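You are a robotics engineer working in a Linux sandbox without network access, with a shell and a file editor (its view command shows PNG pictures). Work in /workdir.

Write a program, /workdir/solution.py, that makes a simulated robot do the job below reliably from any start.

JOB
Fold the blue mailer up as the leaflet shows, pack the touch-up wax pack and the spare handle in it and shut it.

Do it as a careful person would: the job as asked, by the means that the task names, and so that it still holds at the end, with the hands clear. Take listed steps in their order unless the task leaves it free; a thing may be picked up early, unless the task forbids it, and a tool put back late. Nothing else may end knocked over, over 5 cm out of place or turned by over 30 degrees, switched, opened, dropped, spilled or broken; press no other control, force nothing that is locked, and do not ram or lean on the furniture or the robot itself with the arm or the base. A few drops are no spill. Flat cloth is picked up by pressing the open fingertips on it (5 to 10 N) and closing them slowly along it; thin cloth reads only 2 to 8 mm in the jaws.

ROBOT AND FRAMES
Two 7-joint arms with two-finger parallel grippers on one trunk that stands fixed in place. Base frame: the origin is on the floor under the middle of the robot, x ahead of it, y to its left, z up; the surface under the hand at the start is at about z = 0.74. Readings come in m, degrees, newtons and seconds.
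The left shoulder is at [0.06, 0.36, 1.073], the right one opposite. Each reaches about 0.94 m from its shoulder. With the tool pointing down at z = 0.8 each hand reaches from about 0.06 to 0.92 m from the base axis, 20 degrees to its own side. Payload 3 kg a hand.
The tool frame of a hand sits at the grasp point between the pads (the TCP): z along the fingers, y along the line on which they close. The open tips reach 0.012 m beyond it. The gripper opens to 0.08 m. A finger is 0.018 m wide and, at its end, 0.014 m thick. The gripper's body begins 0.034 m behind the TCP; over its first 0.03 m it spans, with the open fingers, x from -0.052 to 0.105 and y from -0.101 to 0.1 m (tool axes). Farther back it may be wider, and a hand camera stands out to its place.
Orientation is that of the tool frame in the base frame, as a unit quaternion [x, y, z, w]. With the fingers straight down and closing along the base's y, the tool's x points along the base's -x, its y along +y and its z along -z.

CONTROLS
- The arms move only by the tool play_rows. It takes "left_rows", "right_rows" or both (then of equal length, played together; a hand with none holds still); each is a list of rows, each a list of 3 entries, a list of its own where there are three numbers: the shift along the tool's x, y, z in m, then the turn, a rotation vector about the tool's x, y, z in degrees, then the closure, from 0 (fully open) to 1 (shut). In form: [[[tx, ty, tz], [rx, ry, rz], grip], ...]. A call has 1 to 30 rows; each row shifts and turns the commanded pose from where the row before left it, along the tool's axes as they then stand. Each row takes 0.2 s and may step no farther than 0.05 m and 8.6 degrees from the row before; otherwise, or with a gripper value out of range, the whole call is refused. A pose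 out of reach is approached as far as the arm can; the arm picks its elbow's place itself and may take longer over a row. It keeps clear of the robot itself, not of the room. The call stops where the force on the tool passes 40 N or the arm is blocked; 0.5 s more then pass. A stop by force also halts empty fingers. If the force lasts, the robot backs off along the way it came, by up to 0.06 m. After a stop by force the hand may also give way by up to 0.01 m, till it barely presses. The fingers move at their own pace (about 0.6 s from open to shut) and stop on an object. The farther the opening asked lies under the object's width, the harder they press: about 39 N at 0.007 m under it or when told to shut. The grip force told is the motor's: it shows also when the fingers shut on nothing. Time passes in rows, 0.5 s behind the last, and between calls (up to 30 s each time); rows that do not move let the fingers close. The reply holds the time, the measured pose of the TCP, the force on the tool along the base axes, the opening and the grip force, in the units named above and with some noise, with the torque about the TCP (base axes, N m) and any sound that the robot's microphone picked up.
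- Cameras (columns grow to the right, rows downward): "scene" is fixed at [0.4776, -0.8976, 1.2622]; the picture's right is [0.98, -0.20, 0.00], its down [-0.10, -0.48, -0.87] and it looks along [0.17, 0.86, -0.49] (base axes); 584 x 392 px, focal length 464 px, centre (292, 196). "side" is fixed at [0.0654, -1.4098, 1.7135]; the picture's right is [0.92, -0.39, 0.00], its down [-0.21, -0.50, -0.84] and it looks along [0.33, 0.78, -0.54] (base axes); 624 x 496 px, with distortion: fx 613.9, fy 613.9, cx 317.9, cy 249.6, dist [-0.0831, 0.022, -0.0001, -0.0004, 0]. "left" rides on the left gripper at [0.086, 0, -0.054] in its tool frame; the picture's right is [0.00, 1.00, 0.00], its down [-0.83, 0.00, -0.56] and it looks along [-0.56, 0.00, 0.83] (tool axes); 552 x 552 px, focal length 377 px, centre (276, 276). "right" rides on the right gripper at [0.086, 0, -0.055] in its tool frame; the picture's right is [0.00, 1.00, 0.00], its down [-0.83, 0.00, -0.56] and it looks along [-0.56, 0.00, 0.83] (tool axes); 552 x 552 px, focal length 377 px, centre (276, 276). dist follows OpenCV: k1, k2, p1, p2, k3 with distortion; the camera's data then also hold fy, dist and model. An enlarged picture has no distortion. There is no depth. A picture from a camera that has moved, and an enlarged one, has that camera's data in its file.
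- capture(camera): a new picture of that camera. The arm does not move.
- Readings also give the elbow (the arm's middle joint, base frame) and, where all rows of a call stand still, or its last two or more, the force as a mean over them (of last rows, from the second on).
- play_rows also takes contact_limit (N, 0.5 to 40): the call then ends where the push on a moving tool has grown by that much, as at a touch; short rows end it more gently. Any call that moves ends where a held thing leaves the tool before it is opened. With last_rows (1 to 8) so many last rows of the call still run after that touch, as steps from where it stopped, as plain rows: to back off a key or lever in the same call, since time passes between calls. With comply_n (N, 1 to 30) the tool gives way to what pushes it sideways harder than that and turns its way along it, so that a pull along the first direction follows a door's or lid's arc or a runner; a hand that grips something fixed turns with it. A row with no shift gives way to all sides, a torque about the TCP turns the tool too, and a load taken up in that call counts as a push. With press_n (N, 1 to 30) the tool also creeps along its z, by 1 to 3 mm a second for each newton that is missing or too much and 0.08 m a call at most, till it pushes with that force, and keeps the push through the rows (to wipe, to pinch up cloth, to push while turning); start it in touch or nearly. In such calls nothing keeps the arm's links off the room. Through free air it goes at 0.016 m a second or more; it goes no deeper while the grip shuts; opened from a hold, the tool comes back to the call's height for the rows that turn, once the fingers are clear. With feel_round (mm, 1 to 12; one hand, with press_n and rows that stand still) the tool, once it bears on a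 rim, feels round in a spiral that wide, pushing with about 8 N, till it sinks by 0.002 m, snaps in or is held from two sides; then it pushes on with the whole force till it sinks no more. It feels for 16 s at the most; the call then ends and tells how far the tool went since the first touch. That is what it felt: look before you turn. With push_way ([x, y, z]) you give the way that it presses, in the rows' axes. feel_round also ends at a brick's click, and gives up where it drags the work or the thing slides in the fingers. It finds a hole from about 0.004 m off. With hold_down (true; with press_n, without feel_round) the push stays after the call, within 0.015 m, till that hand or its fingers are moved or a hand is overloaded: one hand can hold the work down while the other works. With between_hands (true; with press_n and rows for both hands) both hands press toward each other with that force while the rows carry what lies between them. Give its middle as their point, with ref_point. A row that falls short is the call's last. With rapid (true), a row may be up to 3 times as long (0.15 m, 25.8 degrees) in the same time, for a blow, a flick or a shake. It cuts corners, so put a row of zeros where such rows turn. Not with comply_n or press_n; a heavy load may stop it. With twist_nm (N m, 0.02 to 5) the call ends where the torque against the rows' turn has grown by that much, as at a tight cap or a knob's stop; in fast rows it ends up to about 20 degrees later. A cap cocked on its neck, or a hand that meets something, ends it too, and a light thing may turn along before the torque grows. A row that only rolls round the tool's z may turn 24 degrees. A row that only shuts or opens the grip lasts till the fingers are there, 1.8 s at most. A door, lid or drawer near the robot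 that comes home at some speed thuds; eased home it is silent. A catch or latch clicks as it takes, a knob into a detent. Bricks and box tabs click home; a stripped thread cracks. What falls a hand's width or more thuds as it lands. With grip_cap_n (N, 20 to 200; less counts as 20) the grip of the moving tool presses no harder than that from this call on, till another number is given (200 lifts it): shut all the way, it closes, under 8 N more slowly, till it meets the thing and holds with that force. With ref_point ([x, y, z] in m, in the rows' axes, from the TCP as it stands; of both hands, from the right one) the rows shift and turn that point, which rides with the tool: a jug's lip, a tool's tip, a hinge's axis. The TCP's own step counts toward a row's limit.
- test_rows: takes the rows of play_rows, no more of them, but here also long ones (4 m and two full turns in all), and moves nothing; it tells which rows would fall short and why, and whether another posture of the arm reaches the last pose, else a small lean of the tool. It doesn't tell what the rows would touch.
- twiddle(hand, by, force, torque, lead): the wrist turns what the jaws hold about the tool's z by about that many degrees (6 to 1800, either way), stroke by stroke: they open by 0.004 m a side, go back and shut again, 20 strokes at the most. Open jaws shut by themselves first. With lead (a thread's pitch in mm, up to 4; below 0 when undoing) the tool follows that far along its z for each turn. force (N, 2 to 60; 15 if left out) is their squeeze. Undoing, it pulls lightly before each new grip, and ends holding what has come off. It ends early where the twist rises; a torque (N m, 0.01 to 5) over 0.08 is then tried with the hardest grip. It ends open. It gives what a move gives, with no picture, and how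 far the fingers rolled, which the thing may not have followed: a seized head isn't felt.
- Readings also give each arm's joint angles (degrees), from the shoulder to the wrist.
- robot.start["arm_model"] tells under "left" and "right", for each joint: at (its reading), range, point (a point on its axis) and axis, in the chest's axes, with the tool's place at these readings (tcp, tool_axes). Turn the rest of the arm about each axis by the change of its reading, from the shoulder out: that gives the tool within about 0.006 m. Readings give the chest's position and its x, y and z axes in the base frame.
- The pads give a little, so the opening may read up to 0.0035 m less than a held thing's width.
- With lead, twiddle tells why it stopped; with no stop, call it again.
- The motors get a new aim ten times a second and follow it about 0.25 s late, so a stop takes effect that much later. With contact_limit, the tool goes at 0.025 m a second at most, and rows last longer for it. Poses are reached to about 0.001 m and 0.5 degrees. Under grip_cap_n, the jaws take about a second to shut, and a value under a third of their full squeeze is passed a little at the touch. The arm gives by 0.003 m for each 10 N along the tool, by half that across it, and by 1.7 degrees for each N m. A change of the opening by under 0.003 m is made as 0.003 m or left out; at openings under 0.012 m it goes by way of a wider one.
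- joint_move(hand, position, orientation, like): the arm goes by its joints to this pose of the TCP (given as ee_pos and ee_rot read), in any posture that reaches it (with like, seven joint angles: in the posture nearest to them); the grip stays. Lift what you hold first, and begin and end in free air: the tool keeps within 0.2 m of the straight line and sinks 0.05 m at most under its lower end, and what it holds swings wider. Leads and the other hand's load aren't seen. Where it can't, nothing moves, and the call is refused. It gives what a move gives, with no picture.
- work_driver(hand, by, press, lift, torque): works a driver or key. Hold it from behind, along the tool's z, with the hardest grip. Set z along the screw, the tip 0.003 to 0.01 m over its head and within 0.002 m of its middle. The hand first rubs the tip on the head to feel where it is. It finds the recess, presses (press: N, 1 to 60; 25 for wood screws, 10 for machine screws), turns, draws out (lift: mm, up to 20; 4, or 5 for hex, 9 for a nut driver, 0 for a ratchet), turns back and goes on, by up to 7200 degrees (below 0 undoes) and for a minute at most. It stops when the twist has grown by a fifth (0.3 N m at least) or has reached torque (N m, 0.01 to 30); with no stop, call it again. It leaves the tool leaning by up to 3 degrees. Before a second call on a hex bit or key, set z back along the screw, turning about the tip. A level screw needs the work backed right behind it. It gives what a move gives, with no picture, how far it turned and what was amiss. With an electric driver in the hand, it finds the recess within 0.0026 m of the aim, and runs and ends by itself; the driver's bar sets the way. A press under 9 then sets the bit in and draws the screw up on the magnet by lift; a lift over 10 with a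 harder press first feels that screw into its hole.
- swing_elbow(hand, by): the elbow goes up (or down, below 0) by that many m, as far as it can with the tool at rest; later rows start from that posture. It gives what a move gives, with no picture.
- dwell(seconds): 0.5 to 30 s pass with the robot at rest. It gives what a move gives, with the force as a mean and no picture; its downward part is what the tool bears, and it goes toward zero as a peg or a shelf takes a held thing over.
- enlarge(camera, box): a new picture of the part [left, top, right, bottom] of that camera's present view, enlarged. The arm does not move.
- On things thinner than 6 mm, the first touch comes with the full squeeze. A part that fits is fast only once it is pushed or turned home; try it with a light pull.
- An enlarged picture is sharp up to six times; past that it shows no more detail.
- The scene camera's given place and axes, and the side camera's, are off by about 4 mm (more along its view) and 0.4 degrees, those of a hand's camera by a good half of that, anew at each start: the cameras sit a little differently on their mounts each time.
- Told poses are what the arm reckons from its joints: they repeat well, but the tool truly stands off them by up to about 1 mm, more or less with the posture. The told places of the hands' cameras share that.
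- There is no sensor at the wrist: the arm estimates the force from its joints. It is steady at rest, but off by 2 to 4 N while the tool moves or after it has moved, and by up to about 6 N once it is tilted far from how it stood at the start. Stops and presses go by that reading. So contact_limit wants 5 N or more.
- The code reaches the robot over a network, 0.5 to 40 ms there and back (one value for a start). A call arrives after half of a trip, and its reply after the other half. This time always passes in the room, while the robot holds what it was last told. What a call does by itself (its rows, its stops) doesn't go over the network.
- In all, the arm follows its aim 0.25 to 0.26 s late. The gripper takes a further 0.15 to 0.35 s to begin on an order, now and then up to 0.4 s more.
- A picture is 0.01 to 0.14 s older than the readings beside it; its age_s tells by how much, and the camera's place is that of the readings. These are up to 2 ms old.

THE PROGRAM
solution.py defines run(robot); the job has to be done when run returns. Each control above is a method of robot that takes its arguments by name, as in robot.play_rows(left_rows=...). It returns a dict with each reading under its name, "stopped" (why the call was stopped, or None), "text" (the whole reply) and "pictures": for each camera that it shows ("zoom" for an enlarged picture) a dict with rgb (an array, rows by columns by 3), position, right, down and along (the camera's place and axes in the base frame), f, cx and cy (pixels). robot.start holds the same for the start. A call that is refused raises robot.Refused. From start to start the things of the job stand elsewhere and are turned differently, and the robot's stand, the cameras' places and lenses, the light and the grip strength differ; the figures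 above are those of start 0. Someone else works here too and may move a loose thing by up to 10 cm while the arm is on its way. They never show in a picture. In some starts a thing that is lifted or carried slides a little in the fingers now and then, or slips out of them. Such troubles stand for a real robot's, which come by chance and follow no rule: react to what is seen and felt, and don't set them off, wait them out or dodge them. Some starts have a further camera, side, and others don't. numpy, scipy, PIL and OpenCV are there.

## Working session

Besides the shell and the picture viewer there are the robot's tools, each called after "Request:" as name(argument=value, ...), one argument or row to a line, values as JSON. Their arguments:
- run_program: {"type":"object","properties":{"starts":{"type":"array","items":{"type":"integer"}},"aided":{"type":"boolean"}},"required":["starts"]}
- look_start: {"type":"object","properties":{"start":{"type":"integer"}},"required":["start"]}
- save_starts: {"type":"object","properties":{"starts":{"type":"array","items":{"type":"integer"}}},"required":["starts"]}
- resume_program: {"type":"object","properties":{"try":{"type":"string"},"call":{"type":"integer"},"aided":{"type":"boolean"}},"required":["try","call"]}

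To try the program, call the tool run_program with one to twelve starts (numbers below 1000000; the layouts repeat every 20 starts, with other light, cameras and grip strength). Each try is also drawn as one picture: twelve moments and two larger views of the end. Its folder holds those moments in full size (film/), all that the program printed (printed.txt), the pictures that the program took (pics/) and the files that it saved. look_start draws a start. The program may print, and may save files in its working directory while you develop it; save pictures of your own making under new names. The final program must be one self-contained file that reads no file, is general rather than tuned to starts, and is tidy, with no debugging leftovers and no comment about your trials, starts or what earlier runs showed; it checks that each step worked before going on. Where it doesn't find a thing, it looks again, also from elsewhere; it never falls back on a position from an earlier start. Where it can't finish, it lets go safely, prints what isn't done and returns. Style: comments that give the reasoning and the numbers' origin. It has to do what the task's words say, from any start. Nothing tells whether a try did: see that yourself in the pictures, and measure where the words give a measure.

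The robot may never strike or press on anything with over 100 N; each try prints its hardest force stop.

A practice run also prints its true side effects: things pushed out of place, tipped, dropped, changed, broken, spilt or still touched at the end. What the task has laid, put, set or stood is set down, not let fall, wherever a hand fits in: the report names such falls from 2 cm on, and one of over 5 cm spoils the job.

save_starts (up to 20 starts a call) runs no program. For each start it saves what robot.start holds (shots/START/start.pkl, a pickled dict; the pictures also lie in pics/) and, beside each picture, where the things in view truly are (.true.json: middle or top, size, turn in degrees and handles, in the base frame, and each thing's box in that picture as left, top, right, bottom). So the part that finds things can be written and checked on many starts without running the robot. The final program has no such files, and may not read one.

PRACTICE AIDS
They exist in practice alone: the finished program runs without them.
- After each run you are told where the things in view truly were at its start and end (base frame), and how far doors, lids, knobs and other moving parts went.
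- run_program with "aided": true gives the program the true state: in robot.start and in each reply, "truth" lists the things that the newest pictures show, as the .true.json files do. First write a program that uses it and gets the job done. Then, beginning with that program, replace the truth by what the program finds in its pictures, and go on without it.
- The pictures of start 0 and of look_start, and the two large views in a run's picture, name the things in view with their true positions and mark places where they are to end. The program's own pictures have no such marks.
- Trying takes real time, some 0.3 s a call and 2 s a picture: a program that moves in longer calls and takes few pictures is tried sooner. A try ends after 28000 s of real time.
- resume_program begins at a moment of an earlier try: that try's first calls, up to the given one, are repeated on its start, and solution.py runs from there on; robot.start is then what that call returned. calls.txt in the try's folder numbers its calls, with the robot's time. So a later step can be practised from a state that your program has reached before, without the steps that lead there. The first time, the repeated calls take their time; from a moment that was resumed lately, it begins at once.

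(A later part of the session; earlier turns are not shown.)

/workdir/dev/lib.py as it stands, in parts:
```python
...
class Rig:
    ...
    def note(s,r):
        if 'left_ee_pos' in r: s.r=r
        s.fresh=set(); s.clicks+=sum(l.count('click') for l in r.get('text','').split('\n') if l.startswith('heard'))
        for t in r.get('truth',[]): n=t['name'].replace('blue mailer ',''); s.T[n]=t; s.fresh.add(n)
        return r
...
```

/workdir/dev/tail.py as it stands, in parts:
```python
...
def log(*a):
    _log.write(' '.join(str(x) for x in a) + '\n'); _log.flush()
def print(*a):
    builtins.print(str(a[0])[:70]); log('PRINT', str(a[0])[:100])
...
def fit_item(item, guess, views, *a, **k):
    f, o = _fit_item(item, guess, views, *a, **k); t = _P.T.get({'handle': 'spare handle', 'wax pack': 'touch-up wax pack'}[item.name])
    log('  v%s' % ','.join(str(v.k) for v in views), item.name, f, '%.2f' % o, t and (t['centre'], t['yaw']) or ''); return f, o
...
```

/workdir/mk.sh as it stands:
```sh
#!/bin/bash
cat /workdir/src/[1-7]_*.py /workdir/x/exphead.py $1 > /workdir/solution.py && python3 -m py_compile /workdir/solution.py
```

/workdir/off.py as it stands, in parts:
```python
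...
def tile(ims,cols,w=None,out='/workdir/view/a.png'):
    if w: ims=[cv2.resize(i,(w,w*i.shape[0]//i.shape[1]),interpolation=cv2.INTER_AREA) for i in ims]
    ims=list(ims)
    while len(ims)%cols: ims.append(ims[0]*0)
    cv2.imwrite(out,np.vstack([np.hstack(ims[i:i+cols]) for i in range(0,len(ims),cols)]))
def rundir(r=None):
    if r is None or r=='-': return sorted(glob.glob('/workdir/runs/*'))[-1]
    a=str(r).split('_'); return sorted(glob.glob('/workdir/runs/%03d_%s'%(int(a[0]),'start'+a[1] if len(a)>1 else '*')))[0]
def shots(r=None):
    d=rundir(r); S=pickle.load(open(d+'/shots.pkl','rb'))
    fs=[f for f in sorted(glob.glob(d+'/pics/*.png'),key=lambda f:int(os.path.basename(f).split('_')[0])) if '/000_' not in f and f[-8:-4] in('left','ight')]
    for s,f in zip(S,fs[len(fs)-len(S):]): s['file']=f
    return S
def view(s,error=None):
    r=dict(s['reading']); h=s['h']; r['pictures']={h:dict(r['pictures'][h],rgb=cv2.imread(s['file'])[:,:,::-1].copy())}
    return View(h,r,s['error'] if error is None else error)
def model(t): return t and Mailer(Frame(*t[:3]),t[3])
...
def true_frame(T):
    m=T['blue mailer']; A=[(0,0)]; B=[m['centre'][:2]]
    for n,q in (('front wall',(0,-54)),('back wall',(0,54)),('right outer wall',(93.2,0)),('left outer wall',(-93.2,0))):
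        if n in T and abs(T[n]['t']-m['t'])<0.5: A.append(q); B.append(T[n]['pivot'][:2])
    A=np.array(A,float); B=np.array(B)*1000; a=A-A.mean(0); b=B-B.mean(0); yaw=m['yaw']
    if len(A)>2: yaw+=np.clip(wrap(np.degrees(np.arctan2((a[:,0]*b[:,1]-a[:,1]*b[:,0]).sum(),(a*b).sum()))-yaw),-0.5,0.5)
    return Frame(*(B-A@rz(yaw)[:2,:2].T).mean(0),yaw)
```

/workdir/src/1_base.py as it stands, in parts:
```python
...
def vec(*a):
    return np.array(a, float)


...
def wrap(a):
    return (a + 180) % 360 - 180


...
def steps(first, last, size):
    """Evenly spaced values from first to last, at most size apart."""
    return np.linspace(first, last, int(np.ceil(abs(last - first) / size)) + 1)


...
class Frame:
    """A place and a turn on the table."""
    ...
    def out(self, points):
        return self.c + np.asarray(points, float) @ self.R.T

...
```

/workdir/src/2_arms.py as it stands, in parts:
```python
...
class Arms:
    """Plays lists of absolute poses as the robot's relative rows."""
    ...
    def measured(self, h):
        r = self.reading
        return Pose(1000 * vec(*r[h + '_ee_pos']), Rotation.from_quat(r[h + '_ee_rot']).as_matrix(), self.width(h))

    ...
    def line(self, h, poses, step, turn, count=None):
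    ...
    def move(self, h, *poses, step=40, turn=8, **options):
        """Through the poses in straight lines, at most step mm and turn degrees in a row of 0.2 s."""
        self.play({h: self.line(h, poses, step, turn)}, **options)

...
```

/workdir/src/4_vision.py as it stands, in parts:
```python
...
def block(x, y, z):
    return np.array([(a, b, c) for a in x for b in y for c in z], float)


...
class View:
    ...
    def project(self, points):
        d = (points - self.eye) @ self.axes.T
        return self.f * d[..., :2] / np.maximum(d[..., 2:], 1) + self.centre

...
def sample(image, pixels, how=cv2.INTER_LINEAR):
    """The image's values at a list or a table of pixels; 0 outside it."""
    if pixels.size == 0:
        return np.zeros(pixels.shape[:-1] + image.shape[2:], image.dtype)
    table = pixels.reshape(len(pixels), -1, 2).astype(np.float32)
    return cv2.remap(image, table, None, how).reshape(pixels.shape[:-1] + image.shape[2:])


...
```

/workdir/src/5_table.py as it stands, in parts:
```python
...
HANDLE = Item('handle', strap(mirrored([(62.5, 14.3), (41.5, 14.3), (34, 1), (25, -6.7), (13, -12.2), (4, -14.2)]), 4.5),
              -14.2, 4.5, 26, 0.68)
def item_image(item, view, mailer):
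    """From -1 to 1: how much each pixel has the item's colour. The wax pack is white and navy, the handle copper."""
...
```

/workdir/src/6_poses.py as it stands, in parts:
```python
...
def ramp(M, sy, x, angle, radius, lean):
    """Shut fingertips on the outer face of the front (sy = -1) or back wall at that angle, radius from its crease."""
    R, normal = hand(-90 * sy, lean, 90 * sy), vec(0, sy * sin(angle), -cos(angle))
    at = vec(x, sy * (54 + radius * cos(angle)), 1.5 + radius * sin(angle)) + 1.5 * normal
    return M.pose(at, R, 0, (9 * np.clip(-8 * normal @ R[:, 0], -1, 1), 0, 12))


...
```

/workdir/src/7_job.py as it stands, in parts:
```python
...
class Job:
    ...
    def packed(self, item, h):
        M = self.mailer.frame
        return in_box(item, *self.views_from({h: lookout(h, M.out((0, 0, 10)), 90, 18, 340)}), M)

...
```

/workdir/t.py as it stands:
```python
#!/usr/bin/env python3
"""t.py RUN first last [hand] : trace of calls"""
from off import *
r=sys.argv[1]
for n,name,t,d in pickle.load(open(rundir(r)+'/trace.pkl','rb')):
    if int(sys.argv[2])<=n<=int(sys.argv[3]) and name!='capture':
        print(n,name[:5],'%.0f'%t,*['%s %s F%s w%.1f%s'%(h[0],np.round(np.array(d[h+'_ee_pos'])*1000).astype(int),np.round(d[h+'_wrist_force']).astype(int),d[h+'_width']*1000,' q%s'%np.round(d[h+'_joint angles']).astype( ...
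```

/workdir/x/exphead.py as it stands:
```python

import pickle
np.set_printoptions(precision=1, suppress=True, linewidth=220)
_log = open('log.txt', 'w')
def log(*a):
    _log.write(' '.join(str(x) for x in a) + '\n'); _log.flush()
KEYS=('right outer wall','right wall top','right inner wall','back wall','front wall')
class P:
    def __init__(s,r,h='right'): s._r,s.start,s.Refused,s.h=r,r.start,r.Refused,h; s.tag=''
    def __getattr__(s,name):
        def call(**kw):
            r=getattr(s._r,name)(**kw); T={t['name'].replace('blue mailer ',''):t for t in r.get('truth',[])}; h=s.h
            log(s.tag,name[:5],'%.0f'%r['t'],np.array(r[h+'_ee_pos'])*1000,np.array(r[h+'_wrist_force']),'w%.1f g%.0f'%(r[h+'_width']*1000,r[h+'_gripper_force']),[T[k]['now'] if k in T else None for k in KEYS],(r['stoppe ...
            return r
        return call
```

```bash
cd /workdir; ./S 59
```

```text
#### 059_start20
== 6 turning the box to the robot  #209 t=329 peak=30
  #231 left hand out of reach, approached as far as the arm can: row 1 [0.506, 0.034, 0.886] [60.1, 17.0, -21.4, 129.9, -23.0, 31.1, -29.1] [0.553, -0
== 19 packing the handle  #520 t=874 peak=4
  STOP #542 stopped in row 12 (left hand): the force on the tool changed by as much as was asked; the  [ 0.9  0.4 -0.1] [ 0.6 -0.1  3. ]
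== 20 shutting the lid  #549 t=913 peak=4
PRINT The mailer is folded, packed and shut.
END #596 t=989 peak=16 cpu=19
#### 059_start22
== 1 setting the wax pack aside  #24 t=28 peak=3
PRINT setting the wax pack aside: the jaws missed the wax pack
== 6 turning the box to the robot  #237 t=369 peak=28
  #261 right hand out of reach, approached as far as the arm can: row 1 [0.615, 0.165, 1.057] [6.0, 4.0, 10.6, 118.1, 15.6, 51.1, -67.6] [0.544, -0.03
== 19 packing the handle  #560 t=918 peak=4
PRINT packing the handle: stopped in row 9 (left hand): the held thing left the tool; the commanded pose i
  #593 right hand out of reach, approached as far as the arm can: row 4 (row 4: the arm would meet the other arm; short by 0.01 m and 2.0 degrees) [0.
PRINT packing the handle: the right hand fell short of its aim
  #607 right hand out of reach, approached as far as the arm can: row 4 (row 4: the arm would meet the other arm; short by 0.01 m and 2.0 degrees) [0.
PRINT packing the handle: the right hand fell short of its aim
  #621 right hand out of reach, approached as far as the arm can: row 4 (row 4: the arm would meet the other arm; short by 0.01 m and 2.0 degrees) [0.
PRINT packing the handle: the right hand fell short of its aim
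PRINT Not done: packing the handle, shutting the lid
END #621 t=999 peak=3 cpu=17
#### 059_start23
== 1 setting the wax pack aside  #25 t=29 peak=3
PRINT setting the wax pack aside: stopped in row 9 (right hand): the held thing left the tool; the command
== 3 folding the front wall  #79 t=113 peak=3
  STOP #122 stopped in row 11 (right hand): the force on the tool passed its limit at 40 N (the readin [ 0.6  2.5 -3. ] [ 1.4 -0.7  3.5]
PRINT folding the front wall: stopped in row 11 (right hand): the force on the tool passed its limit at 40
== 6 turning the box to the robot  #270 t=431 peak=30
  #290 left hand out of reach, approached as far as the arm can: row 1 [0.503, 0.036, 0.885] [83.9, 21.2, -44.3, 132.0, -8.8, 27.4, -38.8] [0.553, -0.
== 20 shutting the lid  #605 t=1012 peak=3
PRINT shutting the lid: a flap has stayed outside
PRINT shutting the lid: a flap has stayed outside
PRINT shutting the lid: a flap has stayed outside
PRINT The mailer is folded, packed and shut.
END #831 t=1316 peak=19 cpu=37
#### 059_start31
== 6 turning the box to the robot  #189 t=304 peak=30
  #212 right hand out of reach, approached as far as the arm can: row 1 [0.616, 0.165, 1.057] [0.5, 4.3, 16.3, 117.9, 14.8, 51.1, -66.8] [0.546, -0.03
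== 20 shutting the lid  #532 t=896 peak=4
PRINT The mailer is folded, packed and shut.
END #581 t=975 peak=18 cpu=19
#### 059_start34
== 6 turning the box to the robot  #214 t=329 peak=26
  #235 left hand out of reach, approached as far as the arm can: row 1 [0.542, 0.035, 0.886] [46.8, 19.7, -10.7, 124.6, -27.8, 32.1, -28.4] [0.591, -0
== 19 packing the handle  #517 t=857 peak=2
  STOP #540 stopped in row 12 (left hand): the force on the tool changed by as much as was asked; the  [1.1 1.5 1.2] [0.  1.4 1.4]
== 20 shutting the lid  #546 t=898 peak=3
PRINT The mailer is folded, packed and shut.
END #615 t=1002 peak=17 cpu=21
#### 059_start35
== 6 turning the box to the robot  #184 t=301 peak=31
  #206 left hand out of reach, approached as far as the arm can: row 1 [0.542, 0.036, 0.886] [67.6, 22.3, -31.2, 125.4, -13.9, 29.7, -37.9] [0.592, -0
== 20 shutting the lid  #516 t=873 peak=3
PRINT shutting the lid: it stands at 80 degrees only
PRINT shutting the lid: it stands at 78 degrees only
PRINT shutting the lid: it stands at 79 degrees only
PRINT shutting the lid: it stands at 80 degrees only
PRINT Not done: shutting the lid
END #749 t=1185 peak=24 cpu=34
```

```bash
cd /workdir
./L 59_35 400 | sed -n '/== 18/,$p' | cut -c1-130 | head -40; ./t.py 59_35 496 514 left
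```

```text
== 18 packing the wax pack  #461 t=797 peak=6
  v71,72 0.78 0s (639.7 0.6 -90.3) err[-0.3 0.7 -0.3] F89 L-59 B89 be+89 be-89 fe-89 fe+89 o+90 t+81(88) i+98(91) o-90 t-81 i-98 w
  v73 wax pack (786.4 -411.6 0.3) 0.99 ([0.787, -0.413, 0.749], -180.0)
  v74 0.86 0s (639.8 -1.5 -90.0) err[1.7 0.8 -0.0] F89 L-59 B89 be+89 be-89 fe-89 fe+89 o+90 t+81(88) i+98(91) o-90 t-81 i-98 w-92
== 19 packing the handle  #485 t=832 peak=4
  v76,77 0.78 0s (640.3 0.3 -90.2) err[0.1 0.6 0.1] F90 L-60 B90 be+89 be-89 fe-89 fe+89 o+90 t+81(88) i+98(91) o-90 t-81 i-98 w-9
  v78 handle (775.4 410.5 -1.2) 0.72 ([0.771, 0.41, 0.749], -1.0)
  v79 handle (775.3 410.5 -1.3) 0.73 ([0.771, 0.41, 0.749], -1.0)
  v80 0.86 0s (640.3 2.5 -90.5) err[-2.3 0.5 -0.2] F90 L-61 B90 be+89 be-89 fe-89 fe+89 o+90 t+81(88) i+98(91) o-90 t-81 i-98 w-94
== 20 shutting the lid  #516 t=873 peak=3
  v82,83 0.75 0s (639.5 0.5 -90.5) err[-0.2 0.5 -0.0] F90 L-60 B89 be+89 be-89 fe-89 fe+89 o+90 t+81(88) i+98(91) o-90 t-81 i-98 w
  v84 0.82 0s (639.8 2.5 -90.8) err[-2.0 0.7 -0.3] F90 L-62 B90 be+89 be-89 fe-89 fe+89 o+90 t+81(88) i+98(91) o-90 t-81 i-98 w-94
  v85 0.82 0s (639.9 2.5 -90.8) err[-2.3 0.9 -0.3] F90 L-62 B90 be+89 be-89 fe-89 fe+89 o+90 t+81(88) i+98(91) o-90 t-81 i-98 w-95
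  v86 0.70 0s (640.4 2.4 -91.4) err[-2.2 1.4 -0.8] F90 L19 B90 be+89 be-89 fe-89 fe+89 o+90 t+81 i+98(91) o-90 t-81 i-98 w-95 w+92
  v87,88 0.74 2s (639.3 0.7 -90.6) err[-1.4 0.3 -0.1] F89 L81 B92 be+89 be-89 fe-89 fe+89 o+90 t+81(88) i+98(91) o-90 t-81 i-98 w-
  v89,90,91,92,93,94 0.75 2s (639.0 -0.5 -90.5) err[-0.2 0.0 -0.0] F89 L80 B92 be+89 be-89 fe-89 fe+89 o+90 t+81(88) i+98(91) o-90
PRINT shutting the lid: it stands at 80 degrees only
  v95,96 0.71 0s (639.1 -0.6 -90.7) err[-0.1 0.1 -0.2] F90 L79 B94 be+89 be-89 fe-89 fe+89 o+90 t+81(88) i+98(91) o-90 t-81 i-98 w
  v97 0.79 0s (638.7 1.7 -90.5) err[-2.3 -0.4 0.0] F89 L81 B93 be+89 be-89 fe-89 fe+89 o+90 t+81(88) i+98 o-90 t-81 i-98 w-68(94) 
  v98 0.77 0s (638.7 1.8 -90.4) err[-2.3 -0.4 0.1] F90 L83 B93 be+89 be-89 fe-89 fe+89 o+90 t+81 i+98(91) o-90 t-81 i-98 w-68(94) 
  v99,100 0.72 2s (636.7 -0.9 -92.4) err[-1.5 0.6 0.1] F88 L81 B93 be+89 be-89 fe-89 fe+89 o+90 t+81(88) i+98(91) o-90 t-81 i-98 w
  v101,102,103,104,105,106 0.75 2s (636.1 -2.2 -92.5) err[-0.1 0.1 -0.1] F89 L78(81) B92 be+89 be-89 fe-89 fe+89 o+90 t+81(88) i+9
PRINT shutting the lid: it stands at 78 degrees only
  v107,108 0.72 0s (636.1 -3.6 -92.4) err[1.3 0.2 0.1] F89 L80 B93 be+89 be-89 fe-89 fe+89 o+90 t+81(88) i+98(91) o-90 t-81 i-98 w
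  v109 0.81 0s (635.7 -0.3 -92.4) err[-2.0 -0.4 0.1] F89 L81 B93 be+89 be-89 fe-89 fe+89 o+90 t+81(88) i+98 o-90 t-81 i-98 w-66(94
  v110 0.79 0s (635.8 -0.2 -92.5) err[-2.1 -0.3 0.0] F90 L81 B93 be+89 be-89 fe-89 fe+89 o+90 t+81 i+98(91) o-90 t-81 i-98 w-66(94
  v111,112 0.73 2s (636.4 -3.0 -92.2) err[-0.1 0.7 -0.1] F89 L80 B93 be+89 be-89 fe-89 fe+89 o+90 t+81(88) i+98(91) o-90 t-81 i-98
  v113,114,115,116,117,118 0.74 2s (636.2 -2.9 -92.4) err[-0.2 0.5 -0.3] F89 L79(81) B92 be+89 be-89 fe-89 fe+89 o+90 t+81(88) i+9
PRINT shutting the lid: it stands at 79 degrees only
  v119,120 0.70 0s (635.8 -3.8 -92.4) err[0.8 0.1 -0.2] F90 L80 B93 be+89 be-89 fe-89 fe+89 o+90 t+81(88) i+98(91) o-90 t-81 i-98 
  v121 0.79 0s (635.4 -0.9 -92.4) err[-2.1 -0.3 -0.3] F89 L81 B93 be+89 be-89 fe-89 fe+89 o+90 t+81(88) i+98 o-90 t-81 i-98 w-67(9
  v122 0.78 0s (635.5 -0.9 -92.3) err[-2.2 -0.2 -0.3] F89 L81 B93 be+89 be-89 fe-89 fe+89 o+90 t+81 i+98(91) o-90 t-81 i-98 w-67(9
  v123,124 0.74 2s (636.0 -3.3 -92.4) err[-0.4 1.0 0.1] F88 L80 B93 be+89 be-89 fe-89 fe+89 o+90 t+81(88) i+98(91) o-90 t-81 i-98 
  v125,126,127,128,129,130 0.74 2s (635.5 -3.5 -92.6) err[-0.2 0.4 -0.1] F89 L80 B92 be+89 be-89 fe-89 fe+89 o+90 t+81(88) i+98(91
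PRINT shutting the lid: it stands at 80 degrees only
PRINT Not done: shutting the lid
END #749 t=1185 peak=24 cpu=34
497 play_ 846 l [776 396 832] F[-2  0  0] w79.9
498 dwell 847 l [776 396 832] F[-2  0  0] w79.9
500 play_ 848 l [776 396 786] F[-1  0  0] w26.3
501 play_ 850 l [775 396 762] F[ 0  1 -1] w26.3
502 play_ 851 l [775 396 762] F[ 0  1 -1] w8.5
503 play_ 852 l [775 396 762] F[ 0  1 -1] w5.9
504 play_ 854 l [775 396 762] F[ 0  0 -1] w5.9
505 play_ 857 l [624 290 786] F[-1  0  0] w5.9
506 dwell 858 l [625 290 786] F[-1  1  0] w5.9
508 play_ 863 l [624   2 836] F[-2  0 -1] w5.9
509 play_ 863 l [623   3 837] F[-1  0 -2] w5.9
510 play_ 866 l [624   3 776] F[-1  0 -1] w5.9
511 play_ 867 l [624   3 776] F[-1  0  0] w12.9
512 play_ 869 l [617   3 821] F[ 0  0 -1] w12.9
513 play_ 872 l [ 640   32 1007] F[-1 -1  0] w79.9
514 joint 872 l [ 640   31 1007] F[ 0 -1  0] w79.9
```

```bash
cd /workdir && cat > x/c2.py <<'EOF'
from off import *
ims=[]
for r in ('59_20','59_23','59_31','59_34','59_35'):
    S=shots(r)
    ks=[k for k,s in enumerate(S) if s['prior'] and s['prior'][3].get('lid',0)<-40 and 'fit' not in s and s['h']=='left' and abs(s['reading']['left_ee_pos'][1])<0.08]
    s=S[ks[-1]]; v=view(s); M=model(s['prior']).frame
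    cell=block(np.arange(-100,100,.5),np.arange(-65,65,.5),(21,)).reshape(400,260,3)
    im=sample(cv2.imread(s['file']),v.project(M.out(cell))); im=np.clip(im*1.5,0,255).astype(np.uint8)
    for y in (-52.5,52.5): cv2.line(im,(int((y+65)*2),0),(int((y+65)*2),399),(0,255,0),1)
    cv2.putText(im,r,(4,18),0,0.6,(0,255,255),2); ims.append(im)
    T=s['truth']; F=true_frame(T)
    for n in ('spare handle','touch-up wax pack'): print(r,n,((vec(*T[n]['centre'])*1000-F.c)@F.R),round(wrap(T[n]['yaw']-F.yaw),1))
tile(ims,5)
EOF
./r x/c2.py
```

```text
59_20 spare handle [ -1.8 -26.   12. ] 179.4
59_20 touch-up wax pack [ 2.6 10.  12. ] 0.4
59_23 spare handle [  1.3 -24.9  12. ] 173.8
59_23 touch-up wax pack [ 3.8 13.1 12. ] 0.8
59_31 spare handle [ -1.1 -26.   12. ] -179.0
59_31 touch-up wax pack [-0. 12. 12.] -180.0
59_34 spare handle [ -3.5 -24.9  12. ] 179.8
59_34 touch-up wax pack [ 2.2 11.  12. ] 179.8
59_35 spare handle [ -0.3 -27.1  12. ] 173.5
59_35 touch-up wax pack [ 1.4 11.  12. ] 0.5
```

View /workdir/view/a.png

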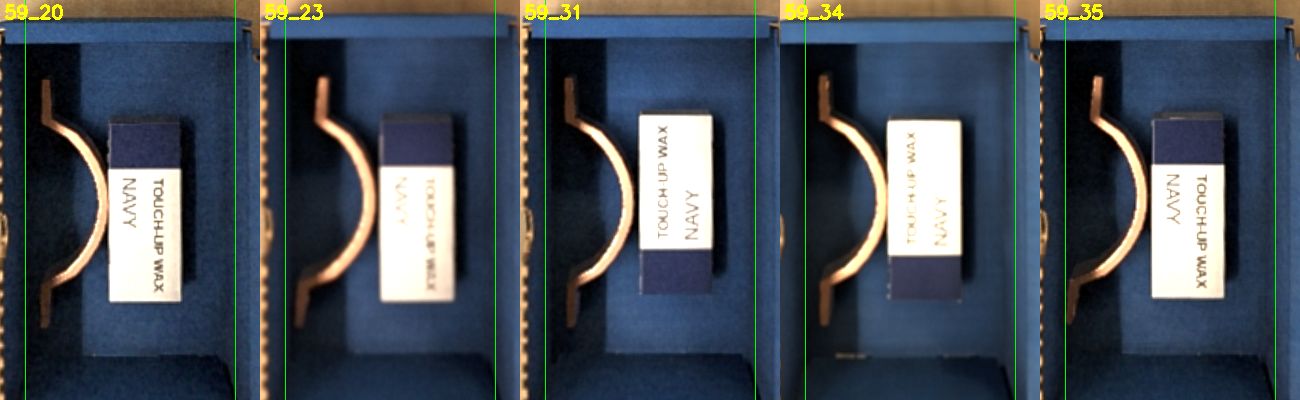

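```bash
cd /workdir && grep -h "handle (" runs/059_*/log.txt | cut -c1-100; cat > x/c3.py <<'EOF'
from off import *
import re
ims=[]
for r in ('59_35','59_23','59_20'):
    S=shots(r); ks=[int(m.group(1)) for m in re.finditer(r'  v(\d+) handle \(',open(rundir(r)+'/log.txt').read())]
    s=S[ks[-1]]; v=view(s); T=s['truth']['spare handle']; F=Frame(*(1000*vec(*T['centre'][:2])),T['yaw'])
    img=item_image(HANDLE,v,model(s['prior']))
    c=v.project(F.out([(0,0,9)]))[0].astype(int); sl=np.s_[max(c[1]-150,0):max(c[1]-150,0)+320,c[0]-100:c[0]+100]
    a=cv2.imread(s['file']); b=cv2.cvtColor(((img+1)*127).astype(np.uint8),cv2.COLOR_GRAY2BGR)
    for p in HANDLE.pieces:
        cv2.polylines(b,[v.project(F.out(np.pad(p,((0,0),(0,1)),constant_values=18))).astype(np.int32)],True,(0,0,255))
    ims+=[a[sl],b[sl]]
tile(ims,6,220)
EOF
./r x/c3.py
```

```text
  v0,1,2,3,4,5 handle (596.6 210.9 175.4) 0.87 ([0.597, 0.211, 0.749], 175.0)
  v7 handle (596.8 209.6 175.5) 0.93 ([0.597, 0.211, 0.749], 175.0)
  v82 handle (619.6 410.9 178.1) 0.93 ([0.62, 0.412, 0.749], 178.0)
  v83 handle (620.0 411.0 178.0) 0.93 ([0.62, 0.412, 0.749], 178.0)
  v0,1,2,3,4,5 handle (812.1 300.8 -153.1) 0.87 ([0.814, 0.302, 0.749], -153.0)
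  v12 handle (814.5 301.1 -153.3) 0.84 ([0.814, 0.302, 0.749], -153.0)
  v88 handle (784.5 410.5 176.4) 0.92 ([0.785, 0.411, 0.749], 177.0)
  v89 handle (784.5 410.4 176.4) 0.91 ([0.785, 0.411, 0.749], 177.0)
  v0,1,2,3,4,5 handle (648.8 173.2 1.4) 0.77 ([0.646, 0.172, 0.749], 1.0)
  v12 handle (647.9 174.4 1.9) 0.89 ([0.646, 0.172, 0.749], 1.0)
  v91 handle (651.1 408.8 -6.9) 0.73 ([0.648, 0.41, 0.749], -7.0)
  v92 handle (647.6 409.5 -6.9) 0.76 ([0.648, 0.41, 0.749], -7.0)
  v0,1,2,3,4,5 handle (658.0 278.5 117.8) 0.78 ([0.656, 0.278, 0.749], 118.0)
  v7 handle (659.1 278.4 115.8) 0.84 ([0.656, 0.278, 0.749], 118.0)
  v8 handle (658.8 278.1 115.6) 0.84 ([0.656, 0.278, 0.749], 118.0)
  v79 handle (671.9 412.2 -177.9) 0.94 ([0.671, 0.412, 0.749], -178.0)
  v80 handle (671.4 412.6 -177.9) 0.94 ([0.671, 0.412, 0.749], -178.0)
  v0,1,2,3,4,5 handle (910.1 212.4 156.0) 0.88 ([0.91, 0.211, 0.749], 156.0)
  v7 handle (909.1 211.5 156.6) 0.93 ([0.91, 0.211, 0.749], 156.0)
  v82 handle (784.7 411.9 172.9) 0.91 ([0.785, 0.412, 0.749], 173.0)
  v83 handle (784.3 411.9 172.8) 0.91 ([0.785, 0.412, 0.749], 173.0)
  v0,1,2,3,4,5 handle (771.9 380.5 7.4) 0.88 ([0.771, 0.381, 0.749], 7.0)
  v7 handle (771.3 380.7 7.2) 0.93 ([0.771, 0.381, 0.749], 7.0)
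  v78 handle (775.4 410.5 -1.2) 0.72 ([0.771, 0.41, 0.749], -1.0)
  v79 handle (775.3 410.5 -1.3) 0.73 ([0.771, 0.41, 0.749], -1.0)
```

View /workdir/view/a.png

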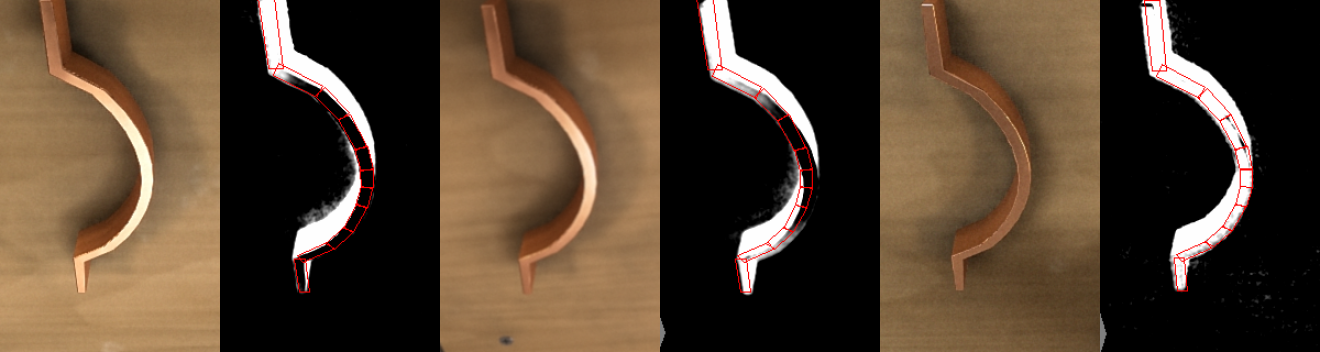

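```bash
cd /workdir && grep -h "out of reach" runs/059_start{20,31}/log.txt | cut -c1-300; ./t.py 59_20 226 233 q | cut -c1-200; ./L 59_23 400 | sed -n '/== 3/,/== 4/p' | cut -c1-170; ./t.py 59_23 114 124 "A=front wall"
```

```text
  #231 left hand out of reach, approached as far as the arm can: row 1 [0.506, 0.034, 0.886] [60.1, 17.0, -21.4, 129.9, -23.0, 31.1, -29.1] [0.553, -0.277, 1.022] [-0.3, -7.0, 6.3, 135.9, 20.5, 47.3, -82.5]
  #212 right hand out of reach, approached as far as the arm can: row 1 [0.616, 0.165, 1.057] [0.5, 4.3, 16.3, 117.9, 14.8, 51.1, -66.8] [0.546, -0.034, 0.885] [57.8, 21.2, -21.8, 124.3, -20.0, 30.9, -34.0]
226 play_ 350 l [688 169 787] F[-1 -2 -1] w3.0 q[   4   41   12  110   18   19 -190] r [ 599  -74 1058] F[1 0 2] w79.9 q[ 10   7  16 115  13  49 -57]
227 play_ 352 l [688 169 787] F[-1 -2 -2] w3.0 q[   4   41   12  110   18   19 -190] r [ 553 -278 1022] F[1 0 2] w79.9 q[  0  -7   6 136  21  47 -82]
228 play_ 356 l [534  35 787] F[ 0 -2  0] w3.0 q[ 90  49 -48 122  40  25 -71] r [ 553 -277 1022] F[ 1 -1  4] w79.9 q[  0  -7   6 136  20  47 -82]
229 play_ 358 l [534  35 787] F[ 0 -2  0] w40.0 q[ 90  49 -48 122  40  25 -71] r [ 553 -278 1022] F[ 0 -1  4] w79.9 q[  0  -7   6 136  20  47 -82]
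230 play_ 359 l [506  34 886] F[ 0  0 -2] w40.0 q[106  38 -65 129  30  33 -66] r [ 553 -278 1022] F[0 0 2] w79.9 q[  0  -7   6 136  20  47 -82]
231 swing 361 l [506  34 886] F[-1 -3 -1] w40.0 q[ 60  17 -21 130 -23  31 -29] r [ 553 -277 1022] F[0 0 2] w79.9 q[  0  -7   6 136  20  47 -82]
232 play_ 364 l [ 576  164 1057] F[ 0 -3 -3] w79.9 q[ 48  -3 -30 126  15  49 -66] r [ 553 -277 1022] F[ 0 -1  2] w79.9 q[  0  -7   6 136  20  47 -82]
233 joint 365 l [ 576  164 1058] F[ 0 -2 -2] w79.9 q[ 33  -2 -15 126  16  49 -66] r [ 553 -278 1022] F[ 1 -1  1] w79.9 q[  0  -7   6 136  20  47 -82]
== 3 folding the front wall  #79 t=113 peak=3
  v13,14 0.91 0s (642.6 -168.0 132.0) err[-2.3 0.0 -0.1]
  v17,18 0.93 0s (481.7 59.1 176.4) err[-1.5 1.4 -0.1]
  v19 0.91 0s (481.8 59.8 176.4) err[-1.6 0.7 -0.1]
  v20 0.91 0s (481.8 59.8 176.3) err[-1.6 0.7 -0.2]
  STOP #122 stopped in row 11 (right hand): the force on the tool passed its limit at 40 N (the readin [ 0.6  2.5 -3. ] [ 1.4 -0.7  3.5]
PRINT folding the front wall: stopped in row 11 (right hand): the force on the tool passed its limit at 40
  v21,22 0.94 0s (482.7 57.3 178.0) err[-1.7 1.6 -0.1] F17
  v25,26 0.94 0s (479.5 58.4 176.8) err[-1.6 1.5 -0.0] F17
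  v27 0.90 0s (479.7 57.9 176.9) err[-1.8 2.0 0.0] F17
  v28 0.90 0s (479.7 57.8 176.9) err[-1.8 2.1 0.0] F16
  v29,30 0.90 0s (480.2 57.3 177.0) err[-1.3 1.6 0.1] F74
== 4 starting the back wall  #186 t=290 peak=18
114 play_ 167 l [ 412  239 1082] F[0 2 0] w79.9 r [509  61 758] F[ 0 -1 10] w79.9 0.0
115 play_ 168 l [ 412  240 1082] F[0 2 0] w79.9 r [509  61 758] F[-1 -1 15] w79.9 0.0
116 dwell 168 l [ 412  240 1082] F[0 2 0] w79.9 r [509  61 758] F[-1 -1 15] w79.9 0.0
118 play_ 175 l [412 214 809] F[1 2 0] w0.0 r [509  61 758] F[-2 -1 16] w79.9 0.0
119 play_ 176 l [411 214 770] F[1 2 0] w0.0 r [509  61 758] F[-1 -2 16] w79.9 0.0
120 play_ 176 l [413 214 769] F[0 1 0] w0.0 r [509  61 758] F[ 0 -1 15] w79.9 0.0
121 play_ 180 l [412 187 735] F[ 0  3 -1] w0.0 r [509  61 758] F[-1 -1 16] w79.9 0.1
122 play_ 182 l [434 171 774] F[ 1  2 -3] w0.0 r [510  59 760] F[ 1 -1  4] w79.9 34.0
123 play_ 185 l [437 226 818] F[-1  0  0] w0.0 r [510  60 758] F[ 1  0 -1] w79.9 17.8
124 play_ 186 l [ 438  226 1006] F[ 0  2 -1] w0.0 r [509  60 759] F[1 1 0] w79.9 17.8
```

```bash
cd /workdir && cat > x/e1.py <<'EOF'
def run(robot):
    a=Arms(robot); h='left'; s=1; M=Frame(481.8,59.8,176.3)
    def pose(k):
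        return ramp(M, -1, s * np.interp(k, (25, 70), (78, 25)), k, np.interp(k, (0, 60), (53, 48)), np.interp(k, (0, 25, 110), (38, 50, 58)))
    a.aim[h]=a.aim[h]._replace(g=0)
    for k in steps(-8,70,3):
        try: a.move(h,pose(k))
        except Trouble as t: log(str(t)[:100])
        r=a.reading; T={t['name'].replace('blue mailer ',''):t for t in r['truth']}
        log('%.0f'%k,T.get('front wall',{}).get('now'),T.get('front wall',{}).get('pivot'),'L',vec(*r['left_wrist_force'])@M.R,'R',vec(*r['right_wrist_force'])@M.R,(a.measured('right').p-M.c)@M.R,(a.measured(h).p-a.aim[h].p)@M.R)
EOF
./mk.sh x/e1.py
```

```text
(no output)
```

Request:
resume_program(
  try="059_start23",
  call=121,
  aided=true,
)

```text
start 23: the program ran to its end; ended at 199 s after 27 calls; force stops 0; side effects: spares box is still touched; spares box front is still touched; picture: runs/060_start23/film.png
truly, at the start (base frame, m): blue mailer middle [0.641, -0.166, 0.741], turned 132.0 degrees; touch-up wax pack middle [0.522, -0.475, 0.749], turned 132.0 degrees; blue mailer inside top [0.638, -0.169, 0.743], turned 132.0 degrees; spare handle middle [0.646, 0.172, 0.749], turned 1.0 degrees; blue mailer tuck flap middle [0.458, -0.332, 0.741], turned to -0.0 degrees (shut 90.0, open 0.0); blue mailer lid middle [0.517, -0.279, 0.741], turned to -0.0 degrees (shut 90.0, open 0.0); blue mailer left lid wing middle [0.587, -0.356, 0.741], turned to 0.0 degrees (shut 90.0, open 0.0); blue mailer back wall middle [0.579, -0.223, 0.741], turned to -0.0 degrees (shut 90.0, open 0.0); blue mailer right lid wing middle [0.447, -0.202, 0.741], turned to 0.0 degrees (shut 90.0, open 0.0); blue mailer left back ear middle [0.656, -0.306, 0.741], turned to 0.0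 degrees (shut 90.0, open 0.0); blue mailer right back ear middle [0.503, -0.138, 0.741], turned to 0.0 degrees (shut 90.0, open 0.0); blue mailer right front ear middle [0.627, -0.026, 0.741], turned to -0.0 degrees (shut 90.0, open 0.0); blue mailer right inner wall middle [0.513, -0.025, 0.741], turned to 0.0 degrees (shut 90.0, open 0.0); blue mailer left outer wall middle [0.725, -0.258, 0.741], turned to -0.0 degrees (shut 90.0, open 0.0); blue mailer right wall top middle [0.535, -0.049, 0.741], turned to 0.0 degrees (shut 90.0, open 0.0); blue mailer left wall top middle [0.747, -0.283, 0.741], turned to 0.0 degrees (shut 90.0, open 0.0)
truly, at the end (base frame, m): blue mailer middle [0.481, 0.06, 0.741], turned 177.0 degrees; touch-up wax pack middle [0.623, -0.438, 0.749], turned 180.0 degrees; blue mailer inside top [0.481, 0.056, 0.743], turned 177.0 degrees; spare handle middle [0.648, 0.41, 0.749], turned -7.0 degrees; blue mailer front wall middle [0.485, 0.125, 0.769], turned to 67.2 degrees (shut 90.0, open 0.0); blue mailer back wall middle [0.476, -0.025, 0.742], turned to 0.0 degrees (shut 90.0, open 0.0); blue mailer right front ear middle [0.371, 0.131, 0.768], turned to 0.0 degrees (shut 90.0, open 0.0); blue mailer left outer wall middle [0.605, 0.053, 0.742], turned to 0.0 degrees (shut 90.0, open 0.0); blue mailer left front ear middle [0.598, 0.118, 0.768], turned to 0.1 degrees (shut 90.0, open 0.0); blue mailer left back ear middle [0.59, -0.03, 0.742], turned to 0.1 degrees (shut 90.0, open 0.0); blue mailer left wall top middle [0.638, 0.051, 0.742], turned to 0.0 degrees (shut 90.0, open 0.0); blue mailer right outer wall middle [0.357, 0.067, 0.741], turned to -0.3 degrees (shut 90.0, open 0.0); blue mailer left inner wall middle [0.672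, 0.049, 0.742], turned to 0.0 degrees (shut 90.0, open 0.0); blue mailer right back ear middle [0.363, -0.017, 0.742], turned to 0.0 degrees (shut 90.0, open 0.0); blue mailer right wall top middle [0.323, 0.069, 0.741], turned to 0.0 degrees (shut 90.0, open 0.0); blue mailer lid middle [0.471, -0.107, 0.742], turned to -0.0 degrees (shut 90.0, open 0.0)
truly, parts that move: blue mailer tuck flap turns from 90 (shut) to 0 (open) degrees: -0 at the start, -0 to 0.1 on the way, 0.1 at the end; blue mailer lid turns from 90 (shut) to 0 (open) degrees: -0 at the start, -0 to -0 on the way, -0 at the end; blue mailer left lid wing turns from 90 (shut) to 0 (open) degrees: 0 at the start, 0 to 0.1 on the way, 0.1 at the end; blue mailer back wall turns from 90 (shut) to 0 (open) degrees: -0 at the start, -0 to -0 on the way, 0 at the end; blue mailer right lid wing turns from 90 (shut) to 0 (open) degrees: 0 at the start, 0 to 0 on the way, 0 at the end; blue mailer left back ear turns from 90 (shut) to 0 (open) degrees: 0 at the start, 0 to 0.1 on the way, 0.1 at the end; blue mailer right back ear turns from 90 (shut) to 0 (open) degrees: 0 at the start, 0 to 0 on the way, 0 at the end; blue mailer right front ear turns from 90 (shut) to 0 (open) degrees: -0 at the start, -0 to -0 on the way, 0 at the end
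```

```bash
cd /workdir && ./L - 40
```

```text
/workdir/runs/060_start23
-8 1.8 [0.484, 0.115, 0.741] L [-0.2 -5.2 -1.7] R [ 0.4  0.9 14.6] [-27.3  -3.2  17.9] [-0.  -1.6 -0.6]
-5 4.7 [0.484, 0.115, 0.741] L [ 1.2 -3.9 -2.3] R [ 0.6  0.7 15.1] [-27.3  -3.2  17.9] [-0.4 -1.  -0.1]
-2 6.1 [0.484, 0.115, 0.741] L [-0.2 -3.2 -3.8] R [ 0.4  1.  14.6] [-27.3  -3.2  17.9] [-0.4 -0.7 -1.1]
1 8.4 [0.484, 0.115, 0.741] L [-0.2 -3.4 -4. ] R [ 0.2  1.  14.6] [-27.3  -3.2  17.9] [-0.1 -0.8 -0.7]
4 11.2 [0.484, 0.115, 0.741] L [-0.8 -3.7 -5.1] R [ 0.5  1.  14.9] [-27.3  -3.2  17.9] [-0.2 -0.5 -0.3]
7 12.6 [0.484, 0.115, 0.741] L [ 0.8 -3.5 -4.8] R [ 1.   1.8 15.4] [-27.3  -3.1  17.9] [-0.3 -1.  -0.4]
10 14.7 [0.484, 0.114, 0.741] L [ 1.1 -3.9 -4.5] R [ 0.6  1.3 15.1] [-27.3  -3.   17.9] [ 0.1 -0.8 -0.5]
13 16.6 [0.484, 0.114, 0.741] L [-0.3 -2.9 -5.7] R [ 0.8  1.8 15.1] [-27.3  -3.   17.9] [-0.3 -0.8 -0.7]
16 19.1 [0.484, 0.114, 0.741] L [-0.2 -3.8 -5.5] R [ 0.4  1.2 14.6] [-27.2  -2.9  17.9] [-0.3 -0.9 -0.7]
19 21.1 [0.483, 0.114, 0.741] L [-0.5 -3.6 -6. ] R [ 0.6  1.5 14.8] [-27.2  -2.9  17.9] [-0.2 -1.  -0.9]
22 23.8 [0.483, 0.114, 0.741] L [-0.5 -4.3 -5.2] R [ 1.2  2.  15.6] [-27.2  -2.9  17.9] [-0.2 -0.7 -0.6]
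25 25.8 [0.483, 0.114, 0.741] L [-0.6 -4.2 -3.7] R [ 0.6  1.8 15.4] [-27.2  -2.9  17.9] [-0.2 -0.9 -1. ]
28 28.6 [0.484, 0.114, 0.741] L [ 2.2 -4.9 -4.1] R [-0.8  0.8 13.8] [-27.5  -2.8  17.9] [ 0.2 -0.5 -0.7]
31 30.6 [0.484, 0.114, 0.741] L [ 2.1 -4.2 -4.4] R [-1.6  0.7 14. ] [-27.8  -2.5  18.1] [ 0.5 -1.1 -1.1]
34 33.5 [0.484, 0.114, 0.741] L [ 2.5 -4.2 -3.6] R [-1.9  0.6 13.7] [-27.8  -2.5  18.1] [ 0.6 -0.7 -0.8]
37 35.9 [0.484, 0.114, 0.741] L [ 2.3 -4.7 -4. ] R [-1.6  0.7 14. ] [-27.9  -2.5  18.1] [ 0.5 -0.8 -1. ]
40 38.3 [0.484, 0.114, 0.741] L [ 2.5 -4.7 -3.6] R [-2.9 -0.6 12.5] [-27.9  -2.5  18.1] [-0.2 -0.7 -1. ]
43 40.5 [0.484, 0.114, 0.741] L [ 1.8 -5.5 -3.4] R [-1.8  1.2 14.2] [-27.9  -2.4  18.1] [ 0.1 -1.1 -1. ]
46 43.6 [0.484, 0.114, 0.741] L [ 1.1 -5.1 -3. ] R [-1.5  1.5 14.7] [-27.9  -2.3  18.1] [-0.2 -1.  -1.1]
49 46.5 [0.484, 0.114, 0.741] L [ 1.4 -5.2 -2.9] R [-1.6  1.7 14.8] [-27.9  -2.3  18.1] [-0.8 -1.4 -0.5]
52 49.1 [0.484, 0.114, 0.741] L [ 0.8 -5.8 -3.2] R [-1.6  1.1 14.3] [-27.9  -2.3  18.1] [-0.3 -1.4 -1. ]
55 52.1 [0.484, 0.114, 0.741] L [ 0.8 -5.2 -3.2] R [-1.8  0.9 13.6] [-27.8  -2.3  18.1] [ 0.1 -1.8 -0.6]
58 54.9 [0.484, 0.114, 0.741] L [ 2.4 -5.6 -3. ] R [-1.4  1.5 14.5] [-27.8  -2.3  18.1] [-0.  -1.9 -0.7]
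61 58.3 [0.484, 0.114, 0.741] L [ 2.  -6.1 -2.8] R [-1.1  2.  15. ] [-27.8  -2.3  18.1] [-0.4 -1.8 -0.3]
64 61.1 [0.484, 0.114, 0.741] L [ 1.7 -6.3 -2.2] R [-1.8  1.2 14. ] [-27.8  -2.3  18.1] [-0.3 -2.1 -0.3]
67 63.9 [0.484, 0.114, 0.741] L [ 1.5 -6.5 -3.6] R [-2.   0.8 13.2] [-27.8  -2.2  18.1] [ 0.1 -2.1 -0.4]
70 67.2 [0.484, 0.114, 0.741] L [ 1.1 -5.8 -2.8] R [-1.5  1.6 14.5] [-27.8  -2.2  18.1] [-0.5 -1.7 -0.4]
```

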